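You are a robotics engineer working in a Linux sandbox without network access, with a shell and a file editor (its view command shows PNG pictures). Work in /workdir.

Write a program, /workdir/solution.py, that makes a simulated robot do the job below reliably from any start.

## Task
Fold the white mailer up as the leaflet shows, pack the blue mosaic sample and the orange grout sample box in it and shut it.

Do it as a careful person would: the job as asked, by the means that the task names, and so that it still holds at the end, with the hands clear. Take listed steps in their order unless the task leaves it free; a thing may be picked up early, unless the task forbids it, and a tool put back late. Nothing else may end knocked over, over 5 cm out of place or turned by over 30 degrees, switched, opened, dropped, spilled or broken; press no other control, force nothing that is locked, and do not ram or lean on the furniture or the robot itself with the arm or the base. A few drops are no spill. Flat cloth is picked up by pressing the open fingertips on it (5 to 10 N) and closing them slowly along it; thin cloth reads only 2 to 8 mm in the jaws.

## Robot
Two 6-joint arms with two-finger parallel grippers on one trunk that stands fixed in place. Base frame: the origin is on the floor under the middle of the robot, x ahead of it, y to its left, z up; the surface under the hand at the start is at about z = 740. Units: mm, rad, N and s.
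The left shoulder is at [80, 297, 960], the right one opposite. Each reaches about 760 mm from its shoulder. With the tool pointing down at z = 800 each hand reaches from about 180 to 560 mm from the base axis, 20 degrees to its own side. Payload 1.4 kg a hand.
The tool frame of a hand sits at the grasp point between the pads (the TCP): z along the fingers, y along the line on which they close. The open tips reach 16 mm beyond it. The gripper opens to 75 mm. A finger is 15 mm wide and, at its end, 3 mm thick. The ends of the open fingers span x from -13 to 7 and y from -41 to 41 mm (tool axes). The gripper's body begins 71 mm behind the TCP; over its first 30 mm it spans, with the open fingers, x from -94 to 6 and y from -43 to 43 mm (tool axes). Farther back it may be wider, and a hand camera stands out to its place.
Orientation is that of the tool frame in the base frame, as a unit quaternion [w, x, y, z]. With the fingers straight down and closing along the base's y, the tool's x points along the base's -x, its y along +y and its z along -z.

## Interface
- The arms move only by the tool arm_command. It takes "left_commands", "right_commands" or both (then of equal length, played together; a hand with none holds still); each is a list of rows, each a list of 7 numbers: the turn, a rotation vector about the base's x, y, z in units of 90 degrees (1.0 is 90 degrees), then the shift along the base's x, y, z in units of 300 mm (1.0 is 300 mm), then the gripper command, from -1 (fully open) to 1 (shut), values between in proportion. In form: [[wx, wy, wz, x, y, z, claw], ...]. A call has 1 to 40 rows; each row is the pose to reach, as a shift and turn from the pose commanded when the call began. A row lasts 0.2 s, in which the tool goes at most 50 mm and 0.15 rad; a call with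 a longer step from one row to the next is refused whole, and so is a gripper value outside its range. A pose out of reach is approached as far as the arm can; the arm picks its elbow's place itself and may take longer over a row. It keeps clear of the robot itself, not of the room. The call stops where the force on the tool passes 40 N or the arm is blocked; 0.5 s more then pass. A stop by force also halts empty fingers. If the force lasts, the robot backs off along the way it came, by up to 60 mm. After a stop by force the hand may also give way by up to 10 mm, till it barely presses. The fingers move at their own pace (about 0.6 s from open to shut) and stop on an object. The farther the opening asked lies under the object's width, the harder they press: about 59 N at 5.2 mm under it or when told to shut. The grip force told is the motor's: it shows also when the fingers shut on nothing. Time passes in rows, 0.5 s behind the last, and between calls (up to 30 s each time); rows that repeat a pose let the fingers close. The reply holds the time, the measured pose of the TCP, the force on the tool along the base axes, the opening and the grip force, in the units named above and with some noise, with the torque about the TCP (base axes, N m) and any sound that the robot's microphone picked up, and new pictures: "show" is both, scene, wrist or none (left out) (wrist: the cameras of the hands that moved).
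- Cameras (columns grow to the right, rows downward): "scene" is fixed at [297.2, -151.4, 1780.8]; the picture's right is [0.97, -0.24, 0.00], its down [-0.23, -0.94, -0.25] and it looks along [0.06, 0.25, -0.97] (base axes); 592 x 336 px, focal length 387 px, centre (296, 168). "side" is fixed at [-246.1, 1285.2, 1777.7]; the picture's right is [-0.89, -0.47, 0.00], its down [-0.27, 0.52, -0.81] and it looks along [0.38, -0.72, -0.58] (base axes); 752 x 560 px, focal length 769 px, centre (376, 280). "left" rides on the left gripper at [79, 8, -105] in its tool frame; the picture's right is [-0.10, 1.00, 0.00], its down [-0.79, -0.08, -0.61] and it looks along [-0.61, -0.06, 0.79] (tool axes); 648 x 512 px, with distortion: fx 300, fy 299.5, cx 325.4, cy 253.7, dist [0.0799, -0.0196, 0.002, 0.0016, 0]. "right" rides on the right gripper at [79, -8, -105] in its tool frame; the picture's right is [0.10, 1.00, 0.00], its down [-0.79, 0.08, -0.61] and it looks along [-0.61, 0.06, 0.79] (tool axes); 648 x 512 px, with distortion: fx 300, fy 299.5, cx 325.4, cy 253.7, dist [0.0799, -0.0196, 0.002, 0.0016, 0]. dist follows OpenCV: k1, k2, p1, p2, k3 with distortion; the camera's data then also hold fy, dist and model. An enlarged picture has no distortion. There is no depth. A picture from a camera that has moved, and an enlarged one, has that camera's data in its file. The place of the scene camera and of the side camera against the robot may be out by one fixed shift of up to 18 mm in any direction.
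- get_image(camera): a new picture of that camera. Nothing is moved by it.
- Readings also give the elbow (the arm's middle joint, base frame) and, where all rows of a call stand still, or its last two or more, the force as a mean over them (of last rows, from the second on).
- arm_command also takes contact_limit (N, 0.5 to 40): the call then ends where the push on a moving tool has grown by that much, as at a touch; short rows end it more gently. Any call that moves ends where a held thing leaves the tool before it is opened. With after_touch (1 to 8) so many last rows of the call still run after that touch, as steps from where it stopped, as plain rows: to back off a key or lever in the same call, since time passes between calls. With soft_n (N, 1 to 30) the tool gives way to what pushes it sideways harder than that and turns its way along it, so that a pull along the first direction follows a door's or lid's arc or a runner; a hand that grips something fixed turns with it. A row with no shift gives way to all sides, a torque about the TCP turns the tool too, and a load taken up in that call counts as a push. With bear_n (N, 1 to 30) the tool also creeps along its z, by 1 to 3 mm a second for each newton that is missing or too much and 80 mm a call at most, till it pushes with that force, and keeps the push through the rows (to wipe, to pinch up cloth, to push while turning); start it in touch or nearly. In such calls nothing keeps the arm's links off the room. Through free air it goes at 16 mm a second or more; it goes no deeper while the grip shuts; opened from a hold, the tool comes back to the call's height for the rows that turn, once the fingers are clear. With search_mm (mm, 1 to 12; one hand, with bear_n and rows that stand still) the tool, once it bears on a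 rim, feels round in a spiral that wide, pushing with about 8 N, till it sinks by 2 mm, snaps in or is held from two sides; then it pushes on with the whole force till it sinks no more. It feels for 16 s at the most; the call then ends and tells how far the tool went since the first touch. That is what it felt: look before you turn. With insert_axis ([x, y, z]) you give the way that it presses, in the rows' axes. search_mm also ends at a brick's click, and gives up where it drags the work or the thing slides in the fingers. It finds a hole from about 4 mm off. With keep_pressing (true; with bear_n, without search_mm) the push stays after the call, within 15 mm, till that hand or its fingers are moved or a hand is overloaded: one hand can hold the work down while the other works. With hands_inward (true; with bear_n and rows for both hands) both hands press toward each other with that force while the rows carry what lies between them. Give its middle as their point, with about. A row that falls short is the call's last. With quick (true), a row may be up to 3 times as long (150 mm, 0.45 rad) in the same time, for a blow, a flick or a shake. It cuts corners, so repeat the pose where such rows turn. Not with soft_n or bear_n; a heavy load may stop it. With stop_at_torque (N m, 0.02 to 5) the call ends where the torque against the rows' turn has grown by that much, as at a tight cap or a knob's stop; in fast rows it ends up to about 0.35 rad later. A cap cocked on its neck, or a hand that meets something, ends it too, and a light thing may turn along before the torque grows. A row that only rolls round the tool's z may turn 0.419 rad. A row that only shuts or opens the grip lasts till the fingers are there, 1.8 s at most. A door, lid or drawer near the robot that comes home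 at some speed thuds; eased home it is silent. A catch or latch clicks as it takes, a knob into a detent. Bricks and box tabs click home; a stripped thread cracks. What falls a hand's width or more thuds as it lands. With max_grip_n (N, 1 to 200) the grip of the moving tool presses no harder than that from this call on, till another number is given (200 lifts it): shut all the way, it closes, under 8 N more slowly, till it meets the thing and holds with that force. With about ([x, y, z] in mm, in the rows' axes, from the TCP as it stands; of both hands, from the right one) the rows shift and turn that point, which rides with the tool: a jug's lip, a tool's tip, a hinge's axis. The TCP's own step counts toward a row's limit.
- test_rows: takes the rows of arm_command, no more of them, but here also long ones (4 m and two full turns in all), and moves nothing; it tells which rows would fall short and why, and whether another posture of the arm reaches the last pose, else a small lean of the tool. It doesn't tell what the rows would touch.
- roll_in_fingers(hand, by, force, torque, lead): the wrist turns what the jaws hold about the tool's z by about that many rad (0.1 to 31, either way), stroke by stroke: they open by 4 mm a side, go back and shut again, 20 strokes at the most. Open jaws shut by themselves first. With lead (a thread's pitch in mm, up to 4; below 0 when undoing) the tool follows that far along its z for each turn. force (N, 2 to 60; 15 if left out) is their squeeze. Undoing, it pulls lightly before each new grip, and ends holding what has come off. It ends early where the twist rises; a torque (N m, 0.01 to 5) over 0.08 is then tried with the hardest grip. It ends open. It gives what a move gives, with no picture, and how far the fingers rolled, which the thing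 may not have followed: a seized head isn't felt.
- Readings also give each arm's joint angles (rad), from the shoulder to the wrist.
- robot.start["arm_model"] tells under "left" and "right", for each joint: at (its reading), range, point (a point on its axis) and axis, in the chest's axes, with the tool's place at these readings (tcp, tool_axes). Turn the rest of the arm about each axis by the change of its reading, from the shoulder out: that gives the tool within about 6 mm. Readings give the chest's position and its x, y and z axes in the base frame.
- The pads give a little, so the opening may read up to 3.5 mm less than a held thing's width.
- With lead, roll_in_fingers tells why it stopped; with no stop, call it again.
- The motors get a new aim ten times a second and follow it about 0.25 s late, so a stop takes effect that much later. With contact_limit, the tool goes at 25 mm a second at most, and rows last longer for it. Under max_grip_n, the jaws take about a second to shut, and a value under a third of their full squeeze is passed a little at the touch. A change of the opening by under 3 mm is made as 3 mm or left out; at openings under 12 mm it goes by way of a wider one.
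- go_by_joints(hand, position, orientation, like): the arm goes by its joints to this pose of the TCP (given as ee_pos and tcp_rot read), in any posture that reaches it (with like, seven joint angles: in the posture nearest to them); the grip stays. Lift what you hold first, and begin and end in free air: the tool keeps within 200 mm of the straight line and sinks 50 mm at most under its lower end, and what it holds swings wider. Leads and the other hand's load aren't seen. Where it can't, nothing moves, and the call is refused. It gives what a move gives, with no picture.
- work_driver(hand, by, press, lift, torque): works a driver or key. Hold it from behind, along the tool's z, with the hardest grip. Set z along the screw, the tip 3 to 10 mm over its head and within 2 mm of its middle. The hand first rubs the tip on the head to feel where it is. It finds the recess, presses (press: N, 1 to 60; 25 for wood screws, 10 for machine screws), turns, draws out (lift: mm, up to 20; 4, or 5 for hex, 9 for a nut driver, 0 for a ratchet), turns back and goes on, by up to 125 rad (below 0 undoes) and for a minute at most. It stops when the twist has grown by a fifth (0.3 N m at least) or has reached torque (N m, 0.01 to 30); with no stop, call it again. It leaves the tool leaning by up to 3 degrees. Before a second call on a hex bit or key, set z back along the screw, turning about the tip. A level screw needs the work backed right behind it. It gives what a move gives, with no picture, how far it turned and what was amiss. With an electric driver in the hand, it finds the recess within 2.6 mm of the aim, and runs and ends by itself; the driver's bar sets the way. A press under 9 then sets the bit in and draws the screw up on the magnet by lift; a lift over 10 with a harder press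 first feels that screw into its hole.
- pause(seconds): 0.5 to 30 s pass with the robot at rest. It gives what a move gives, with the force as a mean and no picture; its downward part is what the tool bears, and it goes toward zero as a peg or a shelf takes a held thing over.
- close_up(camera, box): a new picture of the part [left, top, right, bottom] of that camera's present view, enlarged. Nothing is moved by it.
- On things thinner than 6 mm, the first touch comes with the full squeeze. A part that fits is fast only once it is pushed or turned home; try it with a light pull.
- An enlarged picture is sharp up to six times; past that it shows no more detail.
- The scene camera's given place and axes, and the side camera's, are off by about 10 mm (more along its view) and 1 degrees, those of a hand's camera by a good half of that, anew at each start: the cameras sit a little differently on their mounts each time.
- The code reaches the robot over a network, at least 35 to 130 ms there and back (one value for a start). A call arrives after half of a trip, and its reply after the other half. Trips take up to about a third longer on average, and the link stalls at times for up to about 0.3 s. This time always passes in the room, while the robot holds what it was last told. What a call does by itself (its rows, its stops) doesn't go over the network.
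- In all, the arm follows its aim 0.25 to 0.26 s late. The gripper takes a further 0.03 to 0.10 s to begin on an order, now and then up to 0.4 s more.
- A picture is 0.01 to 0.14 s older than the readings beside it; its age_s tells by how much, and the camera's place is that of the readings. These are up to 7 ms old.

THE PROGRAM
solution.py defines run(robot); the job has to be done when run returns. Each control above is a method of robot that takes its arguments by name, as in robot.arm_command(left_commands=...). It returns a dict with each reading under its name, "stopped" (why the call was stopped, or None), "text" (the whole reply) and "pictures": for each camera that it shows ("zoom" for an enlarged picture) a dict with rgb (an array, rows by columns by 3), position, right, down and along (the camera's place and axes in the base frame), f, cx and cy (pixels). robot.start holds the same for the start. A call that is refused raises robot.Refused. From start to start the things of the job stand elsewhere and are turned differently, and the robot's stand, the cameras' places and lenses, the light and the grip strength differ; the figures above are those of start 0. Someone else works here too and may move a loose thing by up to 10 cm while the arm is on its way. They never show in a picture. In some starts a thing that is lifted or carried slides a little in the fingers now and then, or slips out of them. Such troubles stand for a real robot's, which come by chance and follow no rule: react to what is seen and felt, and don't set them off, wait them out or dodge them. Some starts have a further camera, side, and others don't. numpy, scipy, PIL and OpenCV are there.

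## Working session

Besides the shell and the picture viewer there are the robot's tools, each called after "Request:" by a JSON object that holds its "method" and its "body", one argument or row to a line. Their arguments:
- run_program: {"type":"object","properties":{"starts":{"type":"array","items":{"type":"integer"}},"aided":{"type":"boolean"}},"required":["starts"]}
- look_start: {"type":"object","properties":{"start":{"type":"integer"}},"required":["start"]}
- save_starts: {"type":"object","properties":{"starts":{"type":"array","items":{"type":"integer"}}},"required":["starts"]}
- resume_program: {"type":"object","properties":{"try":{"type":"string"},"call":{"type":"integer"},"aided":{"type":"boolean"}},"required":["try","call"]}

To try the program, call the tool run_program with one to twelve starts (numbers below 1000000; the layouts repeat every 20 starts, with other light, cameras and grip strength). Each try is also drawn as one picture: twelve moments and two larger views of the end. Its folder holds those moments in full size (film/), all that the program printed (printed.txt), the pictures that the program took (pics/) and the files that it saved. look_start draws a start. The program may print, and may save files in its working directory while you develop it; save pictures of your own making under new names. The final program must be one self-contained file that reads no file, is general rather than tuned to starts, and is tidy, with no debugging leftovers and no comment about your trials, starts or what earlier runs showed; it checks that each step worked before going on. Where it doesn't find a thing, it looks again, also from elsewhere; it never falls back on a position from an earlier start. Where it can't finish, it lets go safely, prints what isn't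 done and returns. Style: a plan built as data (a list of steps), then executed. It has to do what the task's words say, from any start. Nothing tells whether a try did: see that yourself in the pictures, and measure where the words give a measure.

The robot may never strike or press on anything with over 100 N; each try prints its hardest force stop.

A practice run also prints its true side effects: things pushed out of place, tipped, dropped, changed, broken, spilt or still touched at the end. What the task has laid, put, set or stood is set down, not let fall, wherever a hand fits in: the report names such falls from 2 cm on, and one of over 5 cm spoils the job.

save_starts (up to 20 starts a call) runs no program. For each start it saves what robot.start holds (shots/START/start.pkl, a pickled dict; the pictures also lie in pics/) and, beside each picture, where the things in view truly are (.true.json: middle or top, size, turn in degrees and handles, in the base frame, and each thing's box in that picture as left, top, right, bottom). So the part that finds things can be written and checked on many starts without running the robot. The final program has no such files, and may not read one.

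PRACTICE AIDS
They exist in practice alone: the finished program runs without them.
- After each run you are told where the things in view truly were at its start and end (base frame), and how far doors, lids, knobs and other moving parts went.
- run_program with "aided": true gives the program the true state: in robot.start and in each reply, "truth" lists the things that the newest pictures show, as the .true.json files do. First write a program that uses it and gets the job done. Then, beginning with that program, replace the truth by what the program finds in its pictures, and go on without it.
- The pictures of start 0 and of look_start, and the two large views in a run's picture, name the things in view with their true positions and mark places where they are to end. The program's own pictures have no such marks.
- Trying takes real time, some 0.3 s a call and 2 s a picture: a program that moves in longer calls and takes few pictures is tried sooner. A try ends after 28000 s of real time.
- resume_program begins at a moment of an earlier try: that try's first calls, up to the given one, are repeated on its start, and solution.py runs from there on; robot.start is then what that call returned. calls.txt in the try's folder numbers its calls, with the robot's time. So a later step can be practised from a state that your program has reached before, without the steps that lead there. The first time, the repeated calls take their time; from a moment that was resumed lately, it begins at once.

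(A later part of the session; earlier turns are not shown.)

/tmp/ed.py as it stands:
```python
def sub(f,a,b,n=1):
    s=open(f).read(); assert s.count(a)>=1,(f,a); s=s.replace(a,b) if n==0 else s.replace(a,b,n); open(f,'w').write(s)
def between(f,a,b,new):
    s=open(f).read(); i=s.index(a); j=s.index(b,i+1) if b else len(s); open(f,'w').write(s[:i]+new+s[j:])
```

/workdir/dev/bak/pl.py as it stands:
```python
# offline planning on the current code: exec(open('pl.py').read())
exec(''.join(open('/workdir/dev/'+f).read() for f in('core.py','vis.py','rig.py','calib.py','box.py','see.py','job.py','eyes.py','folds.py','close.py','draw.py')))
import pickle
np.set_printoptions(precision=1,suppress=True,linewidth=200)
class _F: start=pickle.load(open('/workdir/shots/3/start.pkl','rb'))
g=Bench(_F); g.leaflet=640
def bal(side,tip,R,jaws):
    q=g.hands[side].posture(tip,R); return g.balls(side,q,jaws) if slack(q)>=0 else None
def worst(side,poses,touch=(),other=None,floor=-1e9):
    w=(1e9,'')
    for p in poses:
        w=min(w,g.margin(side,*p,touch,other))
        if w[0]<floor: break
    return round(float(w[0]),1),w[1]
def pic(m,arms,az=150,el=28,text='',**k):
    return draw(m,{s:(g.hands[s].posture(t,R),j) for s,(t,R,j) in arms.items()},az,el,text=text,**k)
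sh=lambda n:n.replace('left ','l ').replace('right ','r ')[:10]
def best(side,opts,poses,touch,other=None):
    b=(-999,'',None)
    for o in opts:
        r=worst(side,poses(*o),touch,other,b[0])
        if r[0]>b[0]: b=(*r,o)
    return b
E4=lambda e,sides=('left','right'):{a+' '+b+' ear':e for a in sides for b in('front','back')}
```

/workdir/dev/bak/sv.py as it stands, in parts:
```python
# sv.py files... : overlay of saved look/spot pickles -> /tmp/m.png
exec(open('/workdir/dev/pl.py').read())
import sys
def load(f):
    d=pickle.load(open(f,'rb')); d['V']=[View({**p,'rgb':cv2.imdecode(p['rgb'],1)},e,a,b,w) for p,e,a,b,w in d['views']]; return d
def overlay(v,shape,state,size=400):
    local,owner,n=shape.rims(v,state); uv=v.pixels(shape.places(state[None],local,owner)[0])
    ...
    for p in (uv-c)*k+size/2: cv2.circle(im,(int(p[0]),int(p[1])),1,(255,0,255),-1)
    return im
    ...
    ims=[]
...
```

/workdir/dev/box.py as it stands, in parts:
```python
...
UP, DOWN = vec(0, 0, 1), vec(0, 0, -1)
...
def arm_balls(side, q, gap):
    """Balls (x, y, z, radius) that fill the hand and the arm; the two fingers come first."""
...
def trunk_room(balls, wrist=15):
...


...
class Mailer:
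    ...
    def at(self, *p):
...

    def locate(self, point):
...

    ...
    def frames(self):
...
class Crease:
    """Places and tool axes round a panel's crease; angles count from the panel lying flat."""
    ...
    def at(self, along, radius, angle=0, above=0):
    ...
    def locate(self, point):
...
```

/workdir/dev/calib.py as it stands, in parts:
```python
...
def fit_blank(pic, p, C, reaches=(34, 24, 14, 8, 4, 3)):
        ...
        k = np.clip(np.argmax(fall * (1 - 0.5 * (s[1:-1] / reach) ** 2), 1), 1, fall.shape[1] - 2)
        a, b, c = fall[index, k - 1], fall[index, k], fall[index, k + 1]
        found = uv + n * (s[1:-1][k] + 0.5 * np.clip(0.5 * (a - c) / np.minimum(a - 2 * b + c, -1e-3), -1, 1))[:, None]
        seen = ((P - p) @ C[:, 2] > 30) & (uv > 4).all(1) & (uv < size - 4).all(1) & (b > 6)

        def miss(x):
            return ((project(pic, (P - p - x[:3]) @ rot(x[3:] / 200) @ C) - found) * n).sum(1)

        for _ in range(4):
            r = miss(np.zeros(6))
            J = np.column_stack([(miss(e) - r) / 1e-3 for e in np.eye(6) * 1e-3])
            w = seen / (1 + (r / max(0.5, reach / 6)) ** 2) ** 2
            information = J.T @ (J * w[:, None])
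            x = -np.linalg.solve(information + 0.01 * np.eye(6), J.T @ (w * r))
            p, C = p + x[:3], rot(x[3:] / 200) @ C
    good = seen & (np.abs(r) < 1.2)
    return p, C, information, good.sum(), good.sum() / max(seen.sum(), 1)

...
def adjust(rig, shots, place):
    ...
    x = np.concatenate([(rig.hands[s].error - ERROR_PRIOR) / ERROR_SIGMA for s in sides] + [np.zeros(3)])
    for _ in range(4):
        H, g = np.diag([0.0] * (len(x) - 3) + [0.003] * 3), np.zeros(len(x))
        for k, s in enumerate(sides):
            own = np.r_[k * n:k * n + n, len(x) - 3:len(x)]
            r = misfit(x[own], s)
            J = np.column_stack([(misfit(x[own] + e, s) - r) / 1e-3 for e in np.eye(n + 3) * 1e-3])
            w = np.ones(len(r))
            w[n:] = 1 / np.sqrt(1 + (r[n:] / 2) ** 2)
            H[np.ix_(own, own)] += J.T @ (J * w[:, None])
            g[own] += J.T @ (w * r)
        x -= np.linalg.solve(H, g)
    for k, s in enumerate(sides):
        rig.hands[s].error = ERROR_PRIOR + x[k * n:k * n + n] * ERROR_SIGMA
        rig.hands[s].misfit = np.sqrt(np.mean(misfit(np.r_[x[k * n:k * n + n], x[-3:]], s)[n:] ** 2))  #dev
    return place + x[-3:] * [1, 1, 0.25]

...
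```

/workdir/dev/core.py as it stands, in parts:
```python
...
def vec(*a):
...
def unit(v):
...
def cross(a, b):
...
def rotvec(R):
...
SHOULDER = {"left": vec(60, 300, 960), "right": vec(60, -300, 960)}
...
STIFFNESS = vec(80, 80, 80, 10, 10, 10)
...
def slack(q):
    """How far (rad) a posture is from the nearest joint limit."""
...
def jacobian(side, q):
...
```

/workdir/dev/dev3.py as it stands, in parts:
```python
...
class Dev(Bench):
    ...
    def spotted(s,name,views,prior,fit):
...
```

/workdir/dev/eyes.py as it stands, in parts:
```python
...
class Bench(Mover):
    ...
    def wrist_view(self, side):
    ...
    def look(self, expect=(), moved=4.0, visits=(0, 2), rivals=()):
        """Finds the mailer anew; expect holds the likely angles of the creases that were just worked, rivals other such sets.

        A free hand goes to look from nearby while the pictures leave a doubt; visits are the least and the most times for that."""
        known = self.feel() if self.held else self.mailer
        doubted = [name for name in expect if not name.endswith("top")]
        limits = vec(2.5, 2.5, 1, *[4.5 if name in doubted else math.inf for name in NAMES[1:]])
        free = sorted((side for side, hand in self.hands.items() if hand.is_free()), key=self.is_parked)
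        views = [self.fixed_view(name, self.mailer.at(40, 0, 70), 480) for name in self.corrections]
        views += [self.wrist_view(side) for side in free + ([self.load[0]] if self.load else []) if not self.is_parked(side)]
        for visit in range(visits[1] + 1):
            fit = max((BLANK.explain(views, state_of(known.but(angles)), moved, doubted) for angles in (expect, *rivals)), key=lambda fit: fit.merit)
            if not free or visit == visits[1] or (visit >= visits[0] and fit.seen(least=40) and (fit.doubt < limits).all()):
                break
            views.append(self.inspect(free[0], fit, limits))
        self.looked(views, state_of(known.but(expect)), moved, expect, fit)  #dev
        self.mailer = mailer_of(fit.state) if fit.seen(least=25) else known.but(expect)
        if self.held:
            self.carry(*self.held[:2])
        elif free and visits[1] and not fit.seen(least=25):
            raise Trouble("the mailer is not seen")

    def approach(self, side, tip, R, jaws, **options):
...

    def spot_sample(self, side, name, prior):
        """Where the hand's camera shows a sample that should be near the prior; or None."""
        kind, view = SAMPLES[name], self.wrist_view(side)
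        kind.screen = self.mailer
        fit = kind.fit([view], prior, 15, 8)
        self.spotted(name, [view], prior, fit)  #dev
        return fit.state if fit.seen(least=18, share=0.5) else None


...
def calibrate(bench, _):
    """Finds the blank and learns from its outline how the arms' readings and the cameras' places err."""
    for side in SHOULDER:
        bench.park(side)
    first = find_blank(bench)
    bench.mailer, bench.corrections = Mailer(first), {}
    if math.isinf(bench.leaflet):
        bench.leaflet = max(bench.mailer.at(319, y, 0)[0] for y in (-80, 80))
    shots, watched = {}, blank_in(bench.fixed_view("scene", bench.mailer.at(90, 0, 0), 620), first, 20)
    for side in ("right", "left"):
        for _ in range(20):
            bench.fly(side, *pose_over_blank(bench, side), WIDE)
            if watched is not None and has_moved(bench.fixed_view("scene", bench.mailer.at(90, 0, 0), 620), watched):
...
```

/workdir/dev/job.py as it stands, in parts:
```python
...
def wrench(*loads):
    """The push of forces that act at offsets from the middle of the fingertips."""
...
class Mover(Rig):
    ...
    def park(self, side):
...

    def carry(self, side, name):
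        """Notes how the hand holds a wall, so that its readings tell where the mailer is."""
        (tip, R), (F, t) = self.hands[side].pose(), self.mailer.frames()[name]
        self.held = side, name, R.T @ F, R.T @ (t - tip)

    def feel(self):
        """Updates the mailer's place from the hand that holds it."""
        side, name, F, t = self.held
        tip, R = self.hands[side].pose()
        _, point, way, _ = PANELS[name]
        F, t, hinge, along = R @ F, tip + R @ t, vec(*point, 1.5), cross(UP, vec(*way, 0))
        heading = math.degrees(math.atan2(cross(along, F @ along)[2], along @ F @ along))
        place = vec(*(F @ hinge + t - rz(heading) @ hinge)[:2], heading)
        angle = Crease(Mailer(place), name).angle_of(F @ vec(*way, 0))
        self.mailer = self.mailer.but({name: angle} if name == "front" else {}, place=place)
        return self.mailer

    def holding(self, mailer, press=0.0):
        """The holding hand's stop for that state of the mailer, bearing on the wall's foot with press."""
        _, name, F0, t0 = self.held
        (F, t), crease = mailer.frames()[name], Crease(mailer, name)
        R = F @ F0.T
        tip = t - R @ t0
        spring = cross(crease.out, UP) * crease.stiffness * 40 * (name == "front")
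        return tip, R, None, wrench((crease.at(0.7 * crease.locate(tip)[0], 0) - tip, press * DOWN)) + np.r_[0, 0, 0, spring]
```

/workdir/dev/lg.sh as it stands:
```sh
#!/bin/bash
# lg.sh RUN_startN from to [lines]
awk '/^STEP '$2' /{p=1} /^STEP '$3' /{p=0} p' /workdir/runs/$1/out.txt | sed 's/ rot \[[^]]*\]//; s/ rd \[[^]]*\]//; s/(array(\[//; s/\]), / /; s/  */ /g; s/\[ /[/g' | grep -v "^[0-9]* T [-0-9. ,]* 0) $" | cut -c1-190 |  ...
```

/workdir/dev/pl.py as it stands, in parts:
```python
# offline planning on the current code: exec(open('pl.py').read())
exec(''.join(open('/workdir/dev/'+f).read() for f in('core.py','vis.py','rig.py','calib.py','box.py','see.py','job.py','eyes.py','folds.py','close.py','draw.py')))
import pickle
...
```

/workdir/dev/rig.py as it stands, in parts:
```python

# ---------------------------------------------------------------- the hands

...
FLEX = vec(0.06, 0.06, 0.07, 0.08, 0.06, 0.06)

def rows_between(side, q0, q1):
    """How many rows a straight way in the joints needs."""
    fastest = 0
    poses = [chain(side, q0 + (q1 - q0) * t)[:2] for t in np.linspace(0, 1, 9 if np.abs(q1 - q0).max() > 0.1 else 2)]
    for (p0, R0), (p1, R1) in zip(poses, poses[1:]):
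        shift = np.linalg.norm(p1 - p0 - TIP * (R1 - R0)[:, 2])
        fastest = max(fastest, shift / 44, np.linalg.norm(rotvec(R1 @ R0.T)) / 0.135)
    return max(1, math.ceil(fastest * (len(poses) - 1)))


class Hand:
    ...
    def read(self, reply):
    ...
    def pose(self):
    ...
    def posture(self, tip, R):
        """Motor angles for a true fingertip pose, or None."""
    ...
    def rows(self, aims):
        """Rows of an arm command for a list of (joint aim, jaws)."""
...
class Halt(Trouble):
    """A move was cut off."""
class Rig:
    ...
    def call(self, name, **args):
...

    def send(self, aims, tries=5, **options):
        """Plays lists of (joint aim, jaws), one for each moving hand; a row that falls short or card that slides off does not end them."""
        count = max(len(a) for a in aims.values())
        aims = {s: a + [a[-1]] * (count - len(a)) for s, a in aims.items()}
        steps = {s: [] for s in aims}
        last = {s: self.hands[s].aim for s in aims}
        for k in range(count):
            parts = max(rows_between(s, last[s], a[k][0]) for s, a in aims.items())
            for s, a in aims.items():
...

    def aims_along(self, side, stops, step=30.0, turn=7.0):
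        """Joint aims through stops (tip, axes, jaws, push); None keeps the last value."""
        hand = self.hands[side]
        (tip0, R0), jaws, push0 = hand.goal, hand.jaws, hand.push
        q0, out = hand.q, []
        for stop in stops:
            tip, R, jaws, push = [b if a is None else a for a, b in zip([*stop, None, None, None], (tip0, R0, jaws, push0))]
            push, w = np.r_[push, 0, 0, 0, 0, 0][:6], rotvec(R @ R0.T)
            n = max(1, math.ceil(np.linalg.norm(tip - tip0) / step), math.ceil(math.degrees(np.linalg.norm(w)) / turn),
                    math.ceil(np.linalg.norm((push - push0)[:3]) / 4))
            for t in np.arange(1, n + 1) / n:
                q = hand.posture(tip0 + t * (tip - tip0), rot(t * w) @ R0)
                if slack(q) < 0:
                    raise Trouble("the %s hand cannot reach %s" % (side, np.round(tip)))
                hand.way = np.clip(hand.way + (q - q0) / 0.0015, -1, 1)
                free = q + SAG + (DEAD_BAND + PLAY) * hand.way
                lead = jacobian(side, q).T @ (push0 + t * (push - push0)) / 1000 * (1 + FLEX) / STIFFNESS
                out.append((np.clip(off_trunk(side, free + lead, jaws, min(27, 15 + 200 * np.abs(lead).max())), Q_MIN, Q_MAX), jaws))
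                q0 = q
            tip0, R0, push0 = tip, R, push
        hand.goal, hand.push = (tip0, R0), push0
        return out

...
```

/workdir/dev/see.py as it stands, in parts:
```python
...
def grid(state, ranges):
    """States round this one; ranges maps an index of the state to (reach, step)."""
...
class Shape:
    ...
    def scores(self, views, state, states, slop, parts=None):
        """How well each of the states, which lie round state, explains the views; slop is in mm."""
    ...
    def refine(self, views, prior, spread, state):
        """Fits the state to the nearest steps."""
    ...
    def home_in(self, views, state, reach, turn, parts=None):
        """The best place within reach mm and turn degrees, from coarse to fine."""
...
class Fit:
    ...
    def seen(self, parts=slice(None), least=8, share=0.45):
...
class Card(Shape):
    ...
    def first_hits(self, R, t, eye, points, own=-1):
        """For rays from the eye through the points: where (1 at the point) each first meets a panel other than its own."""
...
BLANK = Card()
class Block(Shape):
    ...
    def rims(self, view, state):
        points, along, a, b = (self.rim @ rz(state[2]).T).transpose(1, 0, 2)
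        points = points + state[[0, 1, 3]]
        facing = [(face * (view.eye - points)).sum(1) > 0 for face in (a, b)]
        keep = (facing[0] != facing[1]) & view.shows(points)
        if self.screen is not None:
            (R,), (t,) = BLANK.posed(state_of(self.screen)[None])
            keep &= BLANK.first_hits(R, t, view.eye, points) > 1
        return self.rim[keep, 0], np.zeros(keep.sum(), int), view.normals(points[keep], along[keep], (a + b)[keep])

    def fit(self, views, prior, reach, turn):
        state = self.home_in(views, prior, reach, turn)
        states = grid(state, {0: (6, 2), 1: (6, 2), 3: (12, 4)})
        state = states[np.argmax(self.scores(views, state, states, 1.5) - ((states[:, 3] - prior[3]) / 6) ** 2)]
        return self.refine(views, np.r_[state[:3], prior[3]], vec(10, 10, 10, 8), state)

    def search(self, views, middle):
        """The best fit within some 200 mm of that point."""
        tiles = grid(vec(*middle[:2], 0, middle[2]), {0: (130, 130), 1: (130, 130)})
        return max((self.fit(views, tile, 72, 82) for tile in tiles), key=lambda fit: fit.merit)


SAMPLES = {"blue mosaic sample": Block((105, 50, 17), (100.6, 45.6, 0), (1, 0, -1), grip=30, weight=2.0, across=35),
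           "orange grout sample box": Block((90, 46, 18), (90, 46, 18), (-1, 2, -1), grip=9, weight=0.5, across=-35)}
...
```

```bash
cd /workdir/dev; ./lg.sh 077_start22 11 99 64
```

```text
STEP 11 fold and lock the left side call 247
 choose left 19 ('reach', (-8, -29, 1))
254 T under 4.2, -11.2, -1.1 4) B=85.8 LO=3.6 RO=2.3 RT=2.2
272 clamp 200 l tip [-4.3 101.7 23.4] err [3.7 0.2 2.4] F [-0.4 0.9 -1.1] gap 9.3 grip 52.1
273 T 1.4, 1.8, -0.3 0) LI=111.6 LO=90.4 LT=68.4 RO=0.6
TEXT 275 ['stopped in row 3 (left hand): the held thing left the tool; the commanded pose is now the measured one']
278 over l tip [22.3 97.9 29.5] err [0.3 -0.4 -0. ] F [1.1 0.1 -1.4] gap 15.6 grip 0.1
279 palm l tip [19.2 97.8 19.6] err [-2.8 -0.1 -0.9] F [3.7 -0.1 -6.9] gap 15.6 grip 0.5
280 T 6.4, 1.8, -0.3 0) LI=106.2 LT=70.0
281 press 1 l tip [18.6 98.2 19.4] err [-0.6 0.5 0.8] F [2.8 0.3 -3.8] gap 15.6 grip 0.5
283 clamp 6 l tip [19.1 100.9 19.5] err [-0.1 3.1 0.9] F [4. -0.1 -5.8] gap 11.1 grip 6.0
284 T 6.4, 0.8, -0.3 0) LI=108.5
285 clamp 20 l tip [19.6 100.4 19.2] err [0.4 2.6 0.6] F [3.9 -0.9 -6.2] gap 8.7 grip 34.2
286 T 7.4, 0.9, -0.3 0) LT=72.1
287 press 10 l tip [22. 101.1 19.7] err [2.3 0.7 1.6] F [5. 0. -10.6] gap 8.7 grip 34.1
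289 press 15 l tip [23.2 101.1 20.7] err [1.3 0. 2. ] F [7.3 0.2 -16.3] gap 8.7 grip 33.6
291 press 20 l tip [23.6 100.1 20.8] err [0.4 -1. 1.1] F [4.4 0.1 -14. ] gap 8.7 grip 33.9
TEXT 293 ['heard: click, click']
293 press 19 l tip [21.6 97.5 17.1] err [-2. -2.7 -2.7] F [2.9 0.4 -9.8] gap 15.6 grip 0.1
294 T 9.4, 0.9, -0.3 0) B=87.8 LI=93.8 LT=85.6
295 press 23 l tip [24.3 98.2 19.5] err [2.8 0.8 3. ] F [6.6 -0.2 -17.5] gap 15.7 grip 0.3
296 T 9.4, 0.9, -0.3 0) LI=89.9 LT=90.5
297 press 1 l tip [25.4 97.4 19.3] err [1.1 -0.8 0.8] F [-1.5 -0.1 1.2] gap 15.7 grip 0.0
STEP 12 hold the left side call 298
305 holds l tip [0.5 99.6 29.2] err [0. 0. 0.] F [0.5 -0.7 -3.2] gap 8.7 grip 52.5
306 T holds 16. , 0.3, 0.4 0) F=89.3 LI=92.6 LT=87.9
STEP 13 turn the right ears to the right hand call 306
311 pinned l tip [-8. 148.1 28.1] err [0. 0. 0.] F [-0.9 -0.3 -8.6] gap 8.7 grip 51.9
314 t=435 look 3 364/462 [407.4 254.7 -2. ] err [-1. -0.6 -0.3] dbt 1.4 
STEP 14 fold the right back ear in call 314
 choose right 16 ('right front ear', (0, 0, 0))
326 T ear 6.8, 30.7, 7.3 0) B=91.2 L=12.4 RW=63.9
TEXT 328 ['the left forearm leant on something, up to 6 N']
335 t=467 look 4 153/295 [403.9 267.8 -0.7] err [1.6 -2.5 0. ] dbt 1.0 B=94(91) RBE=97(?)~1 RW=32(36)
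STEP 15 fold the right front ear in call 335
 choose right -2 ('right wing', (-7, 7, 0))
TEXT 346 ['right hand out of reach, approached as far as the arm can: row 1 (row 1: the arm is stretched; short by 20.0 mm and 0.035 rad)']
348 T ear 0.4, -1.5, 1. 0) B=87.8 F=84.6
357 t=502 look 4 308/483 [403.6 265.2 -0.5] err [0.2 -1.1 -0.8] dbt 0.7 RFE=-2(-1)~0 RBE=-13(?) RW=53(53)
fold the right front ear in: the right front ear does not stay in
360 t=511 look 2 274/364 [404.3 265.2 -0.4] err [1. -1.1 -0.7] dbt 1.5 
 choose right 1 ('front', (-7, 7, 12))
TEXT 362 ['stopped in row 3 (right hand): the force on the tool passed its limit at 40 N (the readings are from after the stop); the commanded pose is now the me']
fold the right front ear in: stopped in row 3 (right hand): the force on the tool passed its limit at 40 N (the readings are from after the stop); the commanded pose is now the measured one
367 t=526 look 2 273/365 [404.7 265. -0.4] err [0.3 -1.3 -0.7] dbt 1.5 
 choose right 1 ('front', (-7, 7, 12))
379 T ear -0.3, 2.3, 0.7 0) RFE=156.2
386 t=553 look 3 239/346 [404.1 265.8 -0.9] err [0.7 -1.5 -0.2] dbt 1.0 RFE=95(93)~1
STEP 16 turn the right side to the right hand call 386
392 pinned l tip [-22.9 72.6 40.6] err [0. 0. 0.] F [1.2 -1.4 -15.9] gap 8.7 grip 51.9
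394 t=567 look 2 210/348 [427.6 247.1 17. ] err [2.2 -1.3 -1.3] dbt 1.4 RW=46(53)
turn the right side to the right hand: the mailer did not slide along
396 t=567 look 2 219/353 [428. 247.4 16.8] err [2.5 -1. -1.4] dbt 1.5 RFE=89(93) RW=45(53)
401 pinned l tip [-14.3 113. 53.7] err [0. 0. 0.] F [-0.3 -1.9 -13.3] gap 8.7 grip 51.4
403 t=576 look 2 168/361 [427. 260.5 16.6] err [3.6 -0.8 -1.7] dbt 1.4 RFE=87(93) RW=41(53)
turn the right side to the right hand: the mailer did not slide along
407 t=585 look 3 253/526 [425.6 260.7 16.8] err [2.2 0.3 -1.4] dbt 1.0 RFE=87(93) RW=40(53)
413 pinned l tip [-14. 87.7 66.2] err [0. 0. 0.] F [-1.4 -1.9 -10.9] gap 8.6 grip 51.9
419 t=613 look 4 284/685 [432.6 253.5 16.4] err [4.2 1.1 -1.9] dbt 0.8 RFE=85(93) RW=40(53)
turn the right side to the right hand: the mailer did not slide along
426 t=626 look 5 298/717 [432.8 252.8 16.5] err [4.4 0.4 -1.8] dbt 0.7 RFE=85(93) RW=40(53)
432 pinned l tip [-23.5 93.6 75.3] err [0. 0. 0.] F [-1.6 -1.6 -10.8] gap 8.7 grip 51.7
438 t=655 look 4 207/650 [426.5 250. 15.8] err [5. 1.6 -2.5] dbt 0.8 RFE=85(93) RW=40(53)
STEP 17 fold and lock the right side call 438
```

```bash
cd /workdir/dev; ./lg.sh 077_start26 11 21 60; for r in 077_start30; do ./lg.sh $r 11 21 60 | grep -E "press|palm|holds|pinned|STEP|click" | cut -c1-150; done
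```

```text
STEP 11 fold and lock the left side call 237
 choose left 15 ('reach', (-8, -29, 1))
244 T under -3.4, -1.7, -0.6 9) LO=2.6 RO=2.3 RT=6.4
262 clamp 200 l tip [-3.4 100.7 24.9] err [4.6 -0.8 3.9] F [2.6 1.3 -7.3] gap 9.0 grip 59.1
263 T -0.2, -0.1, -0.9 0) LBE=90.0 LFE=89.9 LI=111.1 LO=90.4 LT=68.9 RO=0.4 RT=1.2
267 over l tip [23.1 98.9 30.4] err [1.1 -1.1 0.9] F [3.1 0. -3.8] gap 15.1 grip 0.1
268 palm l tip [16.9 99.3 19.4] err [-5.1 0.4 -1.1] F [6.6 -0.1 -10.2] gap 15.1 grip 0.2
269 T -0.2, -0.1, -0.9 0) LI=106.7
270 press 1 l tip [18.1 100.1 20.5] err [0.1 0.8 2.1] F [2.7 0. -3.5] gap 15.1 grip 0.2
272 clamp 6 l tip [18.9 100.6 20.1] err [0.9 1.3 1.8] F [5.6 -0.2 -7.7] gap 8.6 grip 40.2
273 T 0.8, -0.1, -0.9 0) LT=73.3
274 press 10 l tip [18.9 100.7 20.2] err [-0.1 0.1 1.1] F [3.1 -0.1 -8.3] gap 8.6 grip 39.9
276 press 15 l tip [19.1 101.1 20.7] err [0.3 0.4 1.5] F [8. -0.1 -17.1] gap 8.6 grip 40.0
278 press 20 l tip [19.1 102.5 20.8] err [-0. 1.4 1.1] F [6.3 0.1 -16.5] gap 8.6 grip 40.8
TEXT 280 ['heard: click, click']
280 press 19 l tip [18.6 97.9 18.5] err [-0.5 -4.6 -1.3] F [1. 0.4 -7.9] gap 15.3 grip 0.0
281 T 0.8, -0.1, -0.9 0) LI=91.8 LT=87.6
282 press 23 l tip [19.7 100.1 19.7] err [1.2 2.2 2.3] F [7.7 -0.2 -18.6] gap 15.5 grip 0.1
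283 T 0.8, -0.1, -0.9 0) LI=89.4 LT=90.8
284 press 1 l tip [22.3 100.4 20.8] err [2.6 0.3 2.1] F [-1.5 0.1 1.7] gap 15.5 grip 0.0
STEP 12 hold the left side call 285
292 holds l tip [-5.6 99.6 25.4] err [0. 0. 0.] F [-0.4 -0.3 2.6] gap 8.6 grip 59.1
293 T holds 1. , -0.9, 0.2 0) 
STEP 13 turn the right ears to the right hand call 293
297 pinned l tip [-7. 127.9 26. ] err [0. 0. 0.] F [-0.6 -0.4 -9.5] gap 8.6 grip 59.2
298 t=422 look 1 157/189 [397.1 254.7 -1.7] err [-0.5 -0.1 0.4] dbt 1.8 
STEP 14 fold the right back ear in call 298
 choose right 14 ('right front ear', (0, 0, 0))
310 T ear 0.5, 0.1, -0.4 0) RBE=152.3
316 t=447 look 2 220/330 [397.5 254.1 -1.2] err [-0.1 -0.7 0.9] dbt 1.0 RBE=90(89)~0
STEP 15 fold the right front ear in call 316
 choose right 7 ('front', (0, 7, 0))
328 T ear 1.2, 1.6, -0.9 0) RFE=153.7
334 t=472 look 2 186/231 [397.2 255.7 -1.8] err [-1.4 -0.1 0.3] dbt 1.1 RFE=91(90)~1
STEP 16 turn the right side to the right hand call 334
340 pinned l tip [-32.4 73.9 25.7] err [0. 0. 0.] F [-0.5 -0.7 -11.4] gap 8.6 grip 59.1
341 t=485 look 1 164/186 [402.4 234.4 16.7] err [-0.8 0.7 -0.2] dbt 1.8 
STEP 17 fold and lock the right side call 341
 choose right 16 ('samples', (-8, -33, -1))
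347 T under 0.4, 4.4, 0.4 13) 
365 clamp 200 r tip [-2.7 -96.7 32.4] err [5.3 4.8 11.5] F [-0.7 -1.1 0.7] gap 8.8 grip 59.0
366 T 0.5, 4.5, 0.1 0) RI=108.2 RO=90.4 RT=71.9
370 over r tip [24.3 -96.6 34.2] err [2.3 2.6 4.7] F [-0.3 -0.1 0.2] gap 14.7 grip 0.0
371 palm r tip [19.1 -96.6 19.1] err [-2.9 -0. -1.4] F [2.2 0.5 -3.6] gap 14.9 grip 0.9
372 T 0.5, 4.5, 1.1 0) RT=69.5
373 press 1 r tip [20.9 -98.1 19.8] err [1.9 -1.6 1.7] F [-1.4 -0.2 1.4] gap 14.7 grip 0.3
375 clamp 6 r tip [20.2 -97.2 19.5] err [1.1 -0.7 1.4] F [-0.1 0.4 -1.1] gap 8.6 grip 41.0
376 T 0.5, 3.5, 0.1 0) RT=71.4
377 press 10 r tip [20.7 -97. 19.7] err [0.5 0.2 1.2] F [4.6 0.3 -10.1] gap 8.6 grip 39.7
379 press 15 r tip [20. -95.8 19.2] err [-0.7 1.2 0.5] F [3.8 0.1 -11.1] gap 8.6 grip 39.9
381 press 20 r tip [20.6 -94.9 20.5] err [0.6 0.9 2.3] F [4.6 -0.4 -13.8] gap 8.6 grip 39.9
TEXT 383 ['heard: click, click']
383 press 19 r tip [21.2 -91.3 19.5] err [0.5 3.6 0.1] F [3. -0.8 -12.9] gap 15.5 grip 0.0
384 T 0.5, 3.5, 0.1 0) RI=93.4 RT=86.0
385 press 23 r tip [19.6 -92.3 17. ] err [-1.5 -1. -1.5] F [5.2 -0.8 -15.6] gap 15.5 grip 0.1
386 T 0.5, 3.5, 0.1 0) RI=89.7 RT=90.7
387 press 1 r tip [21.2 -95.5 18.1] err [1.5 -3.1 1.6] F [-0.6 0.2 0.1] gap 15.8 grip 0.9
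STEP 18 let go of the right side call 388
STEP 19 slide the mailer to the samples call 391
395 pinned l tip [-69.5 -23.8 25.5] err [0. 0. 0.] F [2.3 -1. -11.8] gap 8.6 grip 59.3
STEP 11 fold and lock the left side call 252
283 palm l tip [16.3 96.6 17.5] err [-5.7 -1.8 -3. ] F [5.1 -0.1 -8. ] gap 14.9 grip 0.0
285 press 1 l tip [17.7 98.1 19.1] err [-0.3 1.5 2.6] F [4.1 -0.1 -5.6] gap 15.2 grip 0.7
289 press 10 l tip [19.2 97.5 19.7] err [0.8 -1.3 1.4] F [1.1 0.1 -5. ] gap 9.9 grip 7.2
TEXT 291 ['heard: click, click']
291 press 15 l tip [19.1 98. 18.3] err [-0.1 0.5 -0.3] F [5.7 0. -13.8] gap 9.3 grip 4.8
293 press 20 l tip [19.2 98.7 17.5] err [0.1 0.7 0.2] F [7.6 0.1 -16.9] gap 9.3 grip 5.5
295 press 19 l tip [19.5 95. 17.5] err [0.3 -3.7 0.9] F [7.2 0.1 -15.8] gap 16.1 grip 0.1
297 press 23 l tip [20.1 95.4 18.2] err [0.7 0.4 1.7] F [9.5 -0. -20.8] gap 16.4 grip 0.0
299 press 1 l tip [20.5 96.1 17.1] err [0.4 0.7 -0. ] F [-0.8 -0.2 1.5] gap 16.4 grip 0.1
STEP 12 hold the left side call 300
307 holds l tip [-2.7 99.6 27.4] err [0. 0. 0.] F [1.1 -0.6 -3.8] gap 8.7 grip 56.9
308 T holds 4.4, -0.6, -0.7 0) 
STEP 13 turn the right ears to the right hand call 308
314 pinned l tip [-9.1 136.5 28.5] err [0. 0. 0.] F [-0.3 -0.4 -11.9] gap 8.7 grip 56.9
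STEP 14 fold the right back ear in call 316
STEP 15 fold the right front ear in call 335
STEP 16 turn the right side to the right hand call 354
360 pinned l tip [-37. 66.8 27.8] err [0. 0. 0.] F [0.1 -0.3 -8.4] gap 8.7 grip 57.4
STEP 17 fold and lock the right side call 362
393 palm r tip [19.5 -99.8 18.9] err [-2.5 -1.9 -1.6] F [2.4 0.3 -4.9] gap 14.9 grip 0.4
395 press 1 r tip [20.3 -99.7 19.3] err [0.7 0.1 1.4] F [-0.8 -0.1 1.1] gap 14.9 grip 0.9
399 press 10 r tip [21. -98. 19.5] err [0.3 0.3 0.5] F [1.8 -0.3 -7. ] gap 9.3 grip 7.4
TEXT 401 ['heard: click, click']
401 press 15 r tip [21.2 -98.1 19.5] err [0.3 -0. 0.9] F [3.7 0.1 -11.7] gap 9.3 grip 7.6
403 press 20 r tip [21.8 -97.4 20.3] err [0.6 0.6 1.8] F [4.9 -0.2 -15.1] gap 9.3 grip 7.6
405 press 19 r tip [21.7 -94.7 19.1] err [-0.1 2.7 -0.2] F [3.7 -0.6 -12.9] gap 16.1 grip 0.0
407 press 23 r tip [22.2 -94.1 19.7] err [0.5 0.6 1.7] F [6.1 -0.6 -17.5] gap 16.4 grip 0.1
409 press 1 r tip [20.5 -94.9 17.4] err [-1.7 -0.7 -1.3] F [1.1 0.5 -2. ] gap 16.4 grip 0.3
STEP 18 let go of the right side call 410
STEP 19 slide the mailer to the samples call 413
```

```bash
cd /workdir/dev; for r in 077_start26 077_start30 076_start28; do echo == $r; ./lg.sh $r 21 23 60 | grep -v "choose\|look" | cut -c1-175; done
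```

```text
== 077_start26
STEP 21 pack the blue mosaic sample call 402
405 spot blue 53/68 [405.6 -186.6 -84. 758.7] err [1.4 -3.1 0.1 7.2] 0
414 sample grip r tip [-44.1 -290.2 25.3] err [-1.5 0.3 0. ] F [-0.4 -0.2 2.4] gap 49.4 grip 28.7
420 spot blue 54/62 [377.7 134.5 14.5 815.9] err [2.4 -1.7 0.6 0.4] 1
420 over the box {'ahead': np.float64(-8.0), 'over': np.float64(13.409347784458191), 'lean': -25} r tip [-4.7 36.3 89.3] err [-0.7 1.3 4.8] F [0.2 -0.2 0. ] gap 49.4 grip 28.8
421 T over -4.3, 0.1, -0.5 0) 
428 set down r tip [-7. 33.6 17.8] err [-3. -1.4 1.9] F [0.9 0.2 -2. ] gap 49.4 grip 28.7
431 spot blue 50/56 [375.7 129.5 14.6 743.6] err [0.5 -1.6 -0.3 1.1] 0
STEP 22 pack the orange grout sample box call 433
435 spot oran 66/68 [493.5 -177.2 -89.2 749.8] err [-0.8 0. -0. -2.2] 0
441 sample grip r tip [38.5 -300.9 31.8] err [-3.4 1.6 15.5] F [3. 0.8 -11.2] gap 36.1 grip 0.9
pack the orange grout sample box: the orange grout sample box is not between the fingers
448 spot oran 131/136 [449.9 -168. 93.1 751. ] err [-0.7 -3.7 0.2 -1. ] 0
450 spot oran 66/68 [450.4 -162.1 93.1 750.5] err [-0.1 2.3 0.2 -1.5] 0
459 sample grip r tip [1.2 -279.2 19.3] err [-0.4 -1.5 2.3] F [-0.3 -0.3 2.2] gap 44.9 grip 22.1
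TEXT 461 ['stopped in row 14 (right hand): the held thing left the tool; the commanded pose is now the measured one']
pack the orange grout sample box: stopped in row 14 (right hand): the held thing left the tool; the commanded pose is now the measured one
466 spot oran 120/130 [424.9 -93.9 23.6 751.3] err [-0.9 -0.1 0.7 3.3] 13
468 spot oran 41/68 [426.9 -94.4 23.5 746.7] err [1. -0.5 0.6 -1.3] 13
477 sample grip r tip [-10. -202.1 14.4] err [1.3 -2.4 1.2] F [1.6 1. -5.2] gap 47.2 grip 12.1
483 spot oran 16/51 [393.9 67.1 15.4 817.4] err [5. 1.2 0.5 -2.6] 13
483 over the box {'ahead': -8.0, 'over': 6.5, 'lean': -25} r tip [-5.8 -34.1 86.7] err [-1.8 0.9 2.2] F [0.4 -0.2 -1.3] gap 47.2 grip 12.0
484 T over -3.1, -0.1, 0.1 0) 
490 set down r tip [-3.8 -33.6 13.2] err [0.2 1.4 4.2] F [1.3 0.4 -4.7] gap 47.5 grip 12.3
493 spot oran 48/49 [389.5 62.8 14.1 745.8] err [-0.4 -2. 0.2 2.8] 0
== 077_start30
STEP 21 pack the blue mosaic sample call 423
426 spot blue 60/68 [439.2 -185. 89.9 758.3] err [2.5 -7.6 0.8 6.8] 0
435 sample grip r tip [-5.8 -297.2 24.6] err [-0.5 -0.6 -0.2] F [0.2 -0.4 1.2] gap 49.3 grip 28.3
442 spot blue 55/61 [376.9 134.8 13.8 815.5] err [1.4 -0.7 0.7 1. ] 0
442 over the box {'ahead': np.float64(-16.54570320927676), 'over': np.float64(12.413939374210486), 'lean': -25} r tip [-5.6 37.5 87.9] err [-1.6 2.5 3.4] F [0.4 -0.2 -0.1] gap
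443 T over -1.2, 0.2, -0.4 0) 
449 set down r tip [-14.2 34.6 17.5] err [-1.6 -0.4 2.6] F [1.1 0.6 -3.1] gap 49.3 grip 28.3
452 spot blue 37/46 [382.8 132.4 13.6 745.7] err [14.4 2.7 0.5 3.2] 0
pack the blue mosaic sample: the blue mosaic sample does not lie in its place
462 spot blue 147/196 [368. 130. 13.6 742. ] err [-0.5 0.4 0.5 -0.5] 0
STEP 22 pack the orange grout sample box call 462
464 spot oran 67/68 [527.7 -179.2 84.8 750.6] err [1.1 2.7 0.7 -1.4] 0
472 sample grip r tip [83.4 -311.8 16.3] err [-1. -1.5 -0.8] F [0.2 -0.1 1. ] gap 45.6 grip 6.1
479 spot oran 42/43 [387.1 62.2 13.7 820.6] err [2.7 -1.2 0.5 0.6] 1
479 over the box {'ahead': np.float64(-8.0), 'over': np.float64(6.5), 'lean': -25} r tip [-4.9 -34.9 85.3] err [-0.9 0.1 0.8] F [-0.1 -0.4 -0. ] gap 45.6 grip 5.9
480 T over -0.7, 0.3, -0.3 0) 
487 set down r tip [-5.8 -35.1 7.6] err [-1.8 -0.1 -1.4] F [0.5 0.1 -2.1] gap 45.6 grip 5.8
490 spot oran 43/46 [384.8 59.8 13.1 746.1] err [0.4 -1.6 -0. 3.1] 0
== 076_start28
STEP 21 pack the blue mosaic sample call 411
414 spot blue 57/68 [346.3 -268.2 82.7 754.7] err [-5.4 1.5 -0. 3.2] 0
421 sample grip r tip [-113. -357.8 21.5] err [1.4 -0.2 0.4] F [-0.1 -0.3 2. ] gap 49.8 grip 26.8
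428 spot blue 55/59 [373.1 137.3 12.7 820.9] err [1.9 -0.3 -0.1 1.4] 1
428 over the box {'ahead': np.float64(-8.0), 'over': np.float64(6.5), 'lean': -25} r tip [-3. 37.4 88.7] err [1. 2.4 4.2] F [0. -0.3 0.5] gap 49.8 grip 27.0
429 T over 0.1, 0.7, -0.1 0) 
438 set down r tip [-4.5 34. 12.8] err [-0.5 -1. 3.8] F [1.3 0.9 -3.5] gap 49.8 grip 27.5
441 spot blue 52/58 [384. 135.6 12.8 745.2] err [12.8 2. 0.1 2.7] 0
pack the blue mosaic sample: the blue mosaic sample does not lie in its place
451 spot blue 119/124 [371. 131.7 12.6 740.5] err [-0.2 -1.9 -0.2 -2. ] 0
STEP 22 pack the orange grout sample box call 451
453 spot oran 66/68 [436.3 -281.2 77.4 751.4] err [-3.5 2.3 -0.4 -0.6] 0
458 sample grip r tip [-26.1 -391.5 17. ] err [-0.2 0.1 -0.8] F [0.1 0.1 -0.6] gap 45.2 grip 12.8
TEXT 459 ['stopped in row 2 (right hand): the held thing left the tool; the commanded pose is now the measured one']
pack the orange grout sample box: the arm was stopped: stopped in row 2 (right hand): the held thing left the tool; the commanded pose is now the measured one
468 spot oran 168/176 [436.4 -288. 79.1 751.4] err [-3.5 -1.5 -0.6 -0.6] 0
470 spot oran 66/68 [435.8 -283.5 79.4 751.2] err [-4.1 3. -0.4 -0.8] 0
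475 sample grip r tip [-25.8 -394.7 19.2] err [1. -0.8 1.5] F [0. 0.1 -0. ] gap 45.6 grip 5.0
482 spot oran 45/47 [387.6 65.5 12.7 818.7] err [2.5 -1.3 -1. -0.3] 1
482 over the box {'ahead': np.float64(-8.0), 'over': np.float64(6.5), 'lean': -25} r tip [-4.3 -35.2 85. ] err [-0.3 -0.2 0.5] F [0.1 -0.1 -0.5] gap 45.6 grip 5.7
483 T over -0.7, 0.8, 0.2 0) 
491 set down r tip [-6.3 -35.3 9.3] err [-2.3 -0.3 0.3] F [1.4 0.5 -3.6] gap 45.6 grip 5.4
494 spot oran 47/50 [383.5 64.8 12.9 746.6] err [-0.7 -1. 0.1 3.6] 0
```

```bash
cd /workdir/dev; R=../runs; python3 sv.py $R/077_start26/spot_405.pkl $R/077_start30/spot_426.pkl $R/077_start30/spot_442.pkl $R/077_start30/spot_452.pkl $R/076_start28/spot_441.pkl $R/077_start26/spot_483.pkl
```

```text
(no output)
```

View /tmp/m.png

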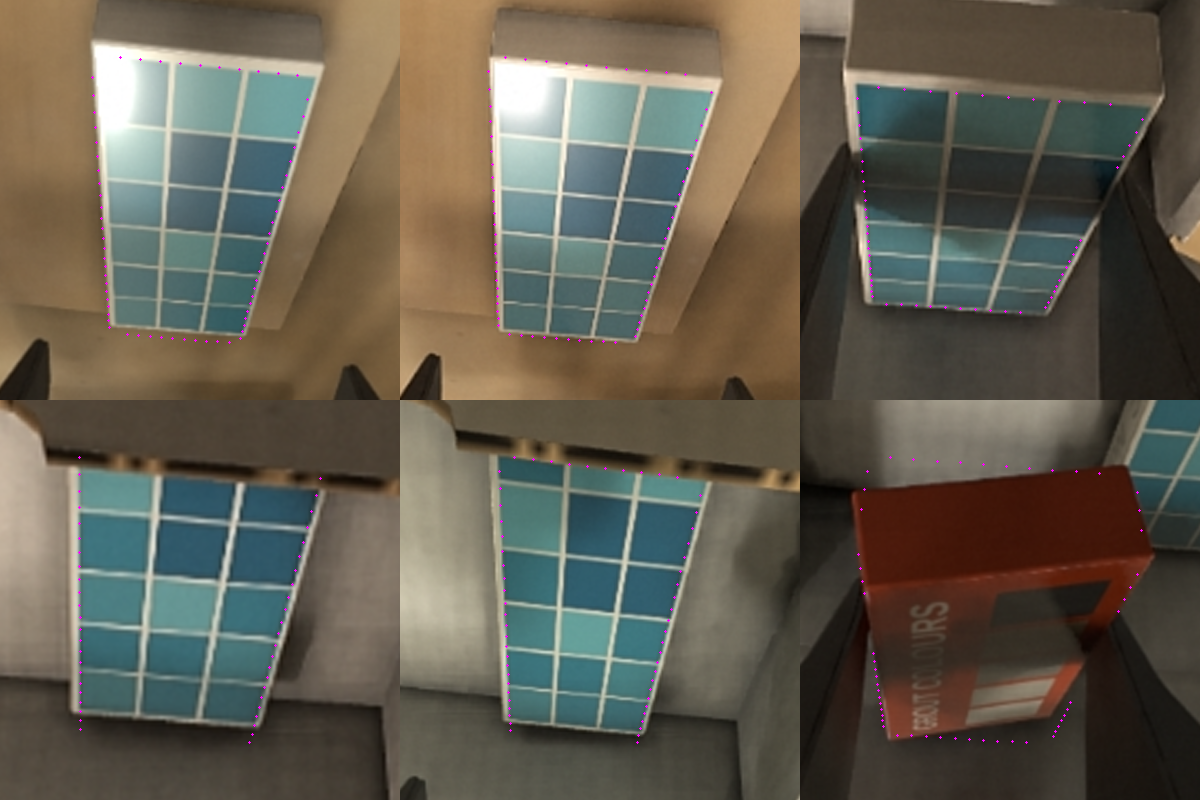

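```bash
cd /workdir/dev; mkdir -p bak15; cp *.py bak15/; python3 - <<'E'
exec(open('/tmp/ed.py').read())
between('rig.py','    def send(self, aims','    def aims_along','''    def steady(self):
        """Gives both arms their present pose as their aim; a stop leaves the robot with aims that it does not tell."""
        for side, hand in self.hands.items():
            hand.aim = hand.q.copy()
            position, orientation, like = (list(self.reply[side + key]) for key in ("_ee_pos", "_tcp_rot", "_joint angles"))
            with suppress(Trouble):
                self.call("go_by_joints", hand=side, position=position, orientation=orientation, like=like)

    def send(self, aims, tries=5, **options):
        """Plays lists of (joint aim, jaws), one for each moving hand; a row that falls short or card that slides off does not end them."""
        count = max(len(a) for a in aims.values())
        aims = {s: a + [a[-1]] * (count - len(a)) for s, a in aims.items()}
        steps = {s: [] for s in aims}
        last = {s: self.hands[s].aim for s in aims}
        for k in range(count):
            parts = max(rows_between(s, last[s], a[k][0]) for s, a in aims.items())
            for s, a in aims.items():
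                steps[s] += [(last[s] + (a[k][0] - last[s]) * (i + 1) / parts, a[k][1]) for i in range(parts)]
                last[s] = a[k][0]
        total = len(next(iter(steps.values())))
        for first in range(0, total, 40):
            args = {s + "_commands": self.hands[s].rows(a[first:first + 40]) for s, a in steps.items()}
            reply = self.call("arm_command", **args, **(options if first + 40 >= total else {}))
            halted = reply["stopped"] or next((line for line in reply["text"].splitlines() if "short by" in line), None)
            for s, a in steps.items():
                self.hands[s].aim, self.hands[s].jaws = a[first:first + 40][-1]
            if halted:
                bearing = {s: [(hand.aim, hand.jaws)] for s, hand in self.hands.items() if s not in steps and hand.push.any()}
                self.steady()
                if bearing and tries:
                    self.send(bearing, 0)
                short, row = "short by" in halted, re.search(r"row (\\d+)", halted)
                if tries and (short or "left the tool" in halted):
                    done = min(first + int(row[1]) - (not short), total - 1) if row else first
                    return self.send({s: a[done:] for s, a in steps.items()}, tries - 1, **options)
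                if short and all(np.linalg.norm(self.hands[s].pose()[0] - self.hands[s].goal[0]) < 25 for s in steps):
                    return
                for s in steps:
                    self.hands[s].goal, self.hands[s].push = self.hands[s].pose(), np.zeros(6)
                raise Halt(halted)

''')
sub('rig.py','''                lead = jacobian(side, q).T @ (push0 + t * (push - push0)) / 1000 * (1 + FLEX) / STIFFNESS
''','''                lead = lead_for(side, q, push0 + t * (push - push0))
''')
sub('rig.py','''def rows_between(''','''def lead_for(side, q, push):
    """How far the joints' aim has to lie ahead for that push."""
    return jacobian(side, q).T @ push / 1000 * (1 + FLEX) / STIFFNESS


def rows_between(''')
sub('calib.py','''    for _ in range(4):
        H, g = np.diag''','''    for power in (0.5, 0.5, 0.5, 1, 1):
        H, g = np.diag''')
sub('calib.py','w[n:] = 1 / np.sqrt(1 + (r[n:] / 2) ** 2)','w[n:] = (1 + (r[n:] / 2.5) ** 2) ** -power')
between('job.py','    def carry(self','    def feel','''    def carry(self, side, name, pose=None):
        """Notes how the hand holds a wall, so that its readings tell where the mailer is."""
        (tip, R), (F, t) = pose or self.hands[side].pose(), self.mailer.frames()[name]
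        self.held = side, name, R.T @ F, R.T @ (t - tip)

''')
between('job.py','    def holding(self',None,'''    def holding(self, mailer, press=0.0):
        """The holding hand's stop for that state of the mailer, bearing on the wall's foot with press, or with less near the trunk."""
        side, name, F0, t0 = self.held
        (F, t), crease = mailer.frames()[name], Crease(mailer, name)
        R = F @ F0.T
        tip = t - R @ t0
        spring = np.r_[0, 0, 0, cross(crease.out, UP) * crease.stiffness * 40 * (name == "front")]
        q, bearing = self.hands[side].posture(tip, R), wrench((crease.at(0.7 * crease.locate(tip)[0], 0) - tip, DOWN))
        while press > 3 and slack(q) > 0 and trunk_room(arm_balls(side, q + lead_for(side, q, press * bearing + spring), 0)).min() < 0:
            press -= 1.5
        return tip, R, None, press * bearing + spring
''')
sub('eyes.py','''        if self.held:
            self.carry(*self.held[:2])
''','''        if self.held:
            (tip, R), level = self.hands[self.held[0]].pose(), self.holding(known)[:2]
            lifted = tip[2] > level[0][2] + 5 or np.linalg.norm(rotvec(R @ level[1].T)) > 0.1
            self.carry(*self.held[:2], level if lifted else None)
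''')
between('eyes.py','    def spot_sample','# ------------------------------------------------------------','''    def spot_sample(self, side, name, prior, rise=1.5):
        """Where the hand's camera shows a sample that should be near the prior, and within rise mm of its height; or None."""
        kind, view = SAMPLES[name], self.wrist_view(side)
        kind.screen = self.mailer
        fit = kind.fit([view], prior, 15, 8, rise)
        self.spotted(name, [view], prior, fit)  #dev
        return fit.state if fit.seen(least=18, share=0.5) else None


''')
sub('eyes.py','''    for side in SHOULDER:
        bench.park(side)
    first''','''    for side in SHOULDER:
        bench.park(side)
    first''')
between('see.py','''    def fit(self, views, prior, reach, turn):''','    def search(','''    def fit(self, views, prior, reach, turn, rise):
        state = self.home_in(views, prior, reach, turn)
        states = grid(state, {0: (6, 2), 1: (6, 2), 3: (1.5 * rise, 4)})
        state = states[np.argmax(self.scores(views, state, states, 1.5) - ((states[:, 3] - prior[3]) / 6) ** 2)]
        return self.refine(views, np.r_[state[:3], prior[3]], vec(10, 10, 10, rise), state)

''')
sub('see.py','self.fit(views, tile, 72, 82)','self.fit(views, tile, 72, 82, 8)')
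sub('see.py','''            keep &= BLANK.first_hits(R, t, view.eye, points) > 1
''','''            for lower in (0, 7):
                keep &= BLANK.first_hits(R, t, view.eye, points + lower * unit(view.eye - points.mean(0)) * (1, 1, 0)) > 1
''')
E
grep -n "first_hits" see.py
```

```text
214:    def first_hits(self, R, t, eye, points, own=-1):
234:        keep[keep] = self.first_hits(R, t, view.eye, (points - outward)[keep], owner[keep]) > 1 - 1 / far[keep]
236:        keep[keep] = brown[keep] | np.isinf(self.first_hits(R, t, view.eye, (points + 3 * across)[keep], owner[keep]))
302:                keep &= BLANK.first_hits(R, t, view.eye, points + lower * unit(view.eye - points.mean(0)) * (1, 1, 0)) > 1
```

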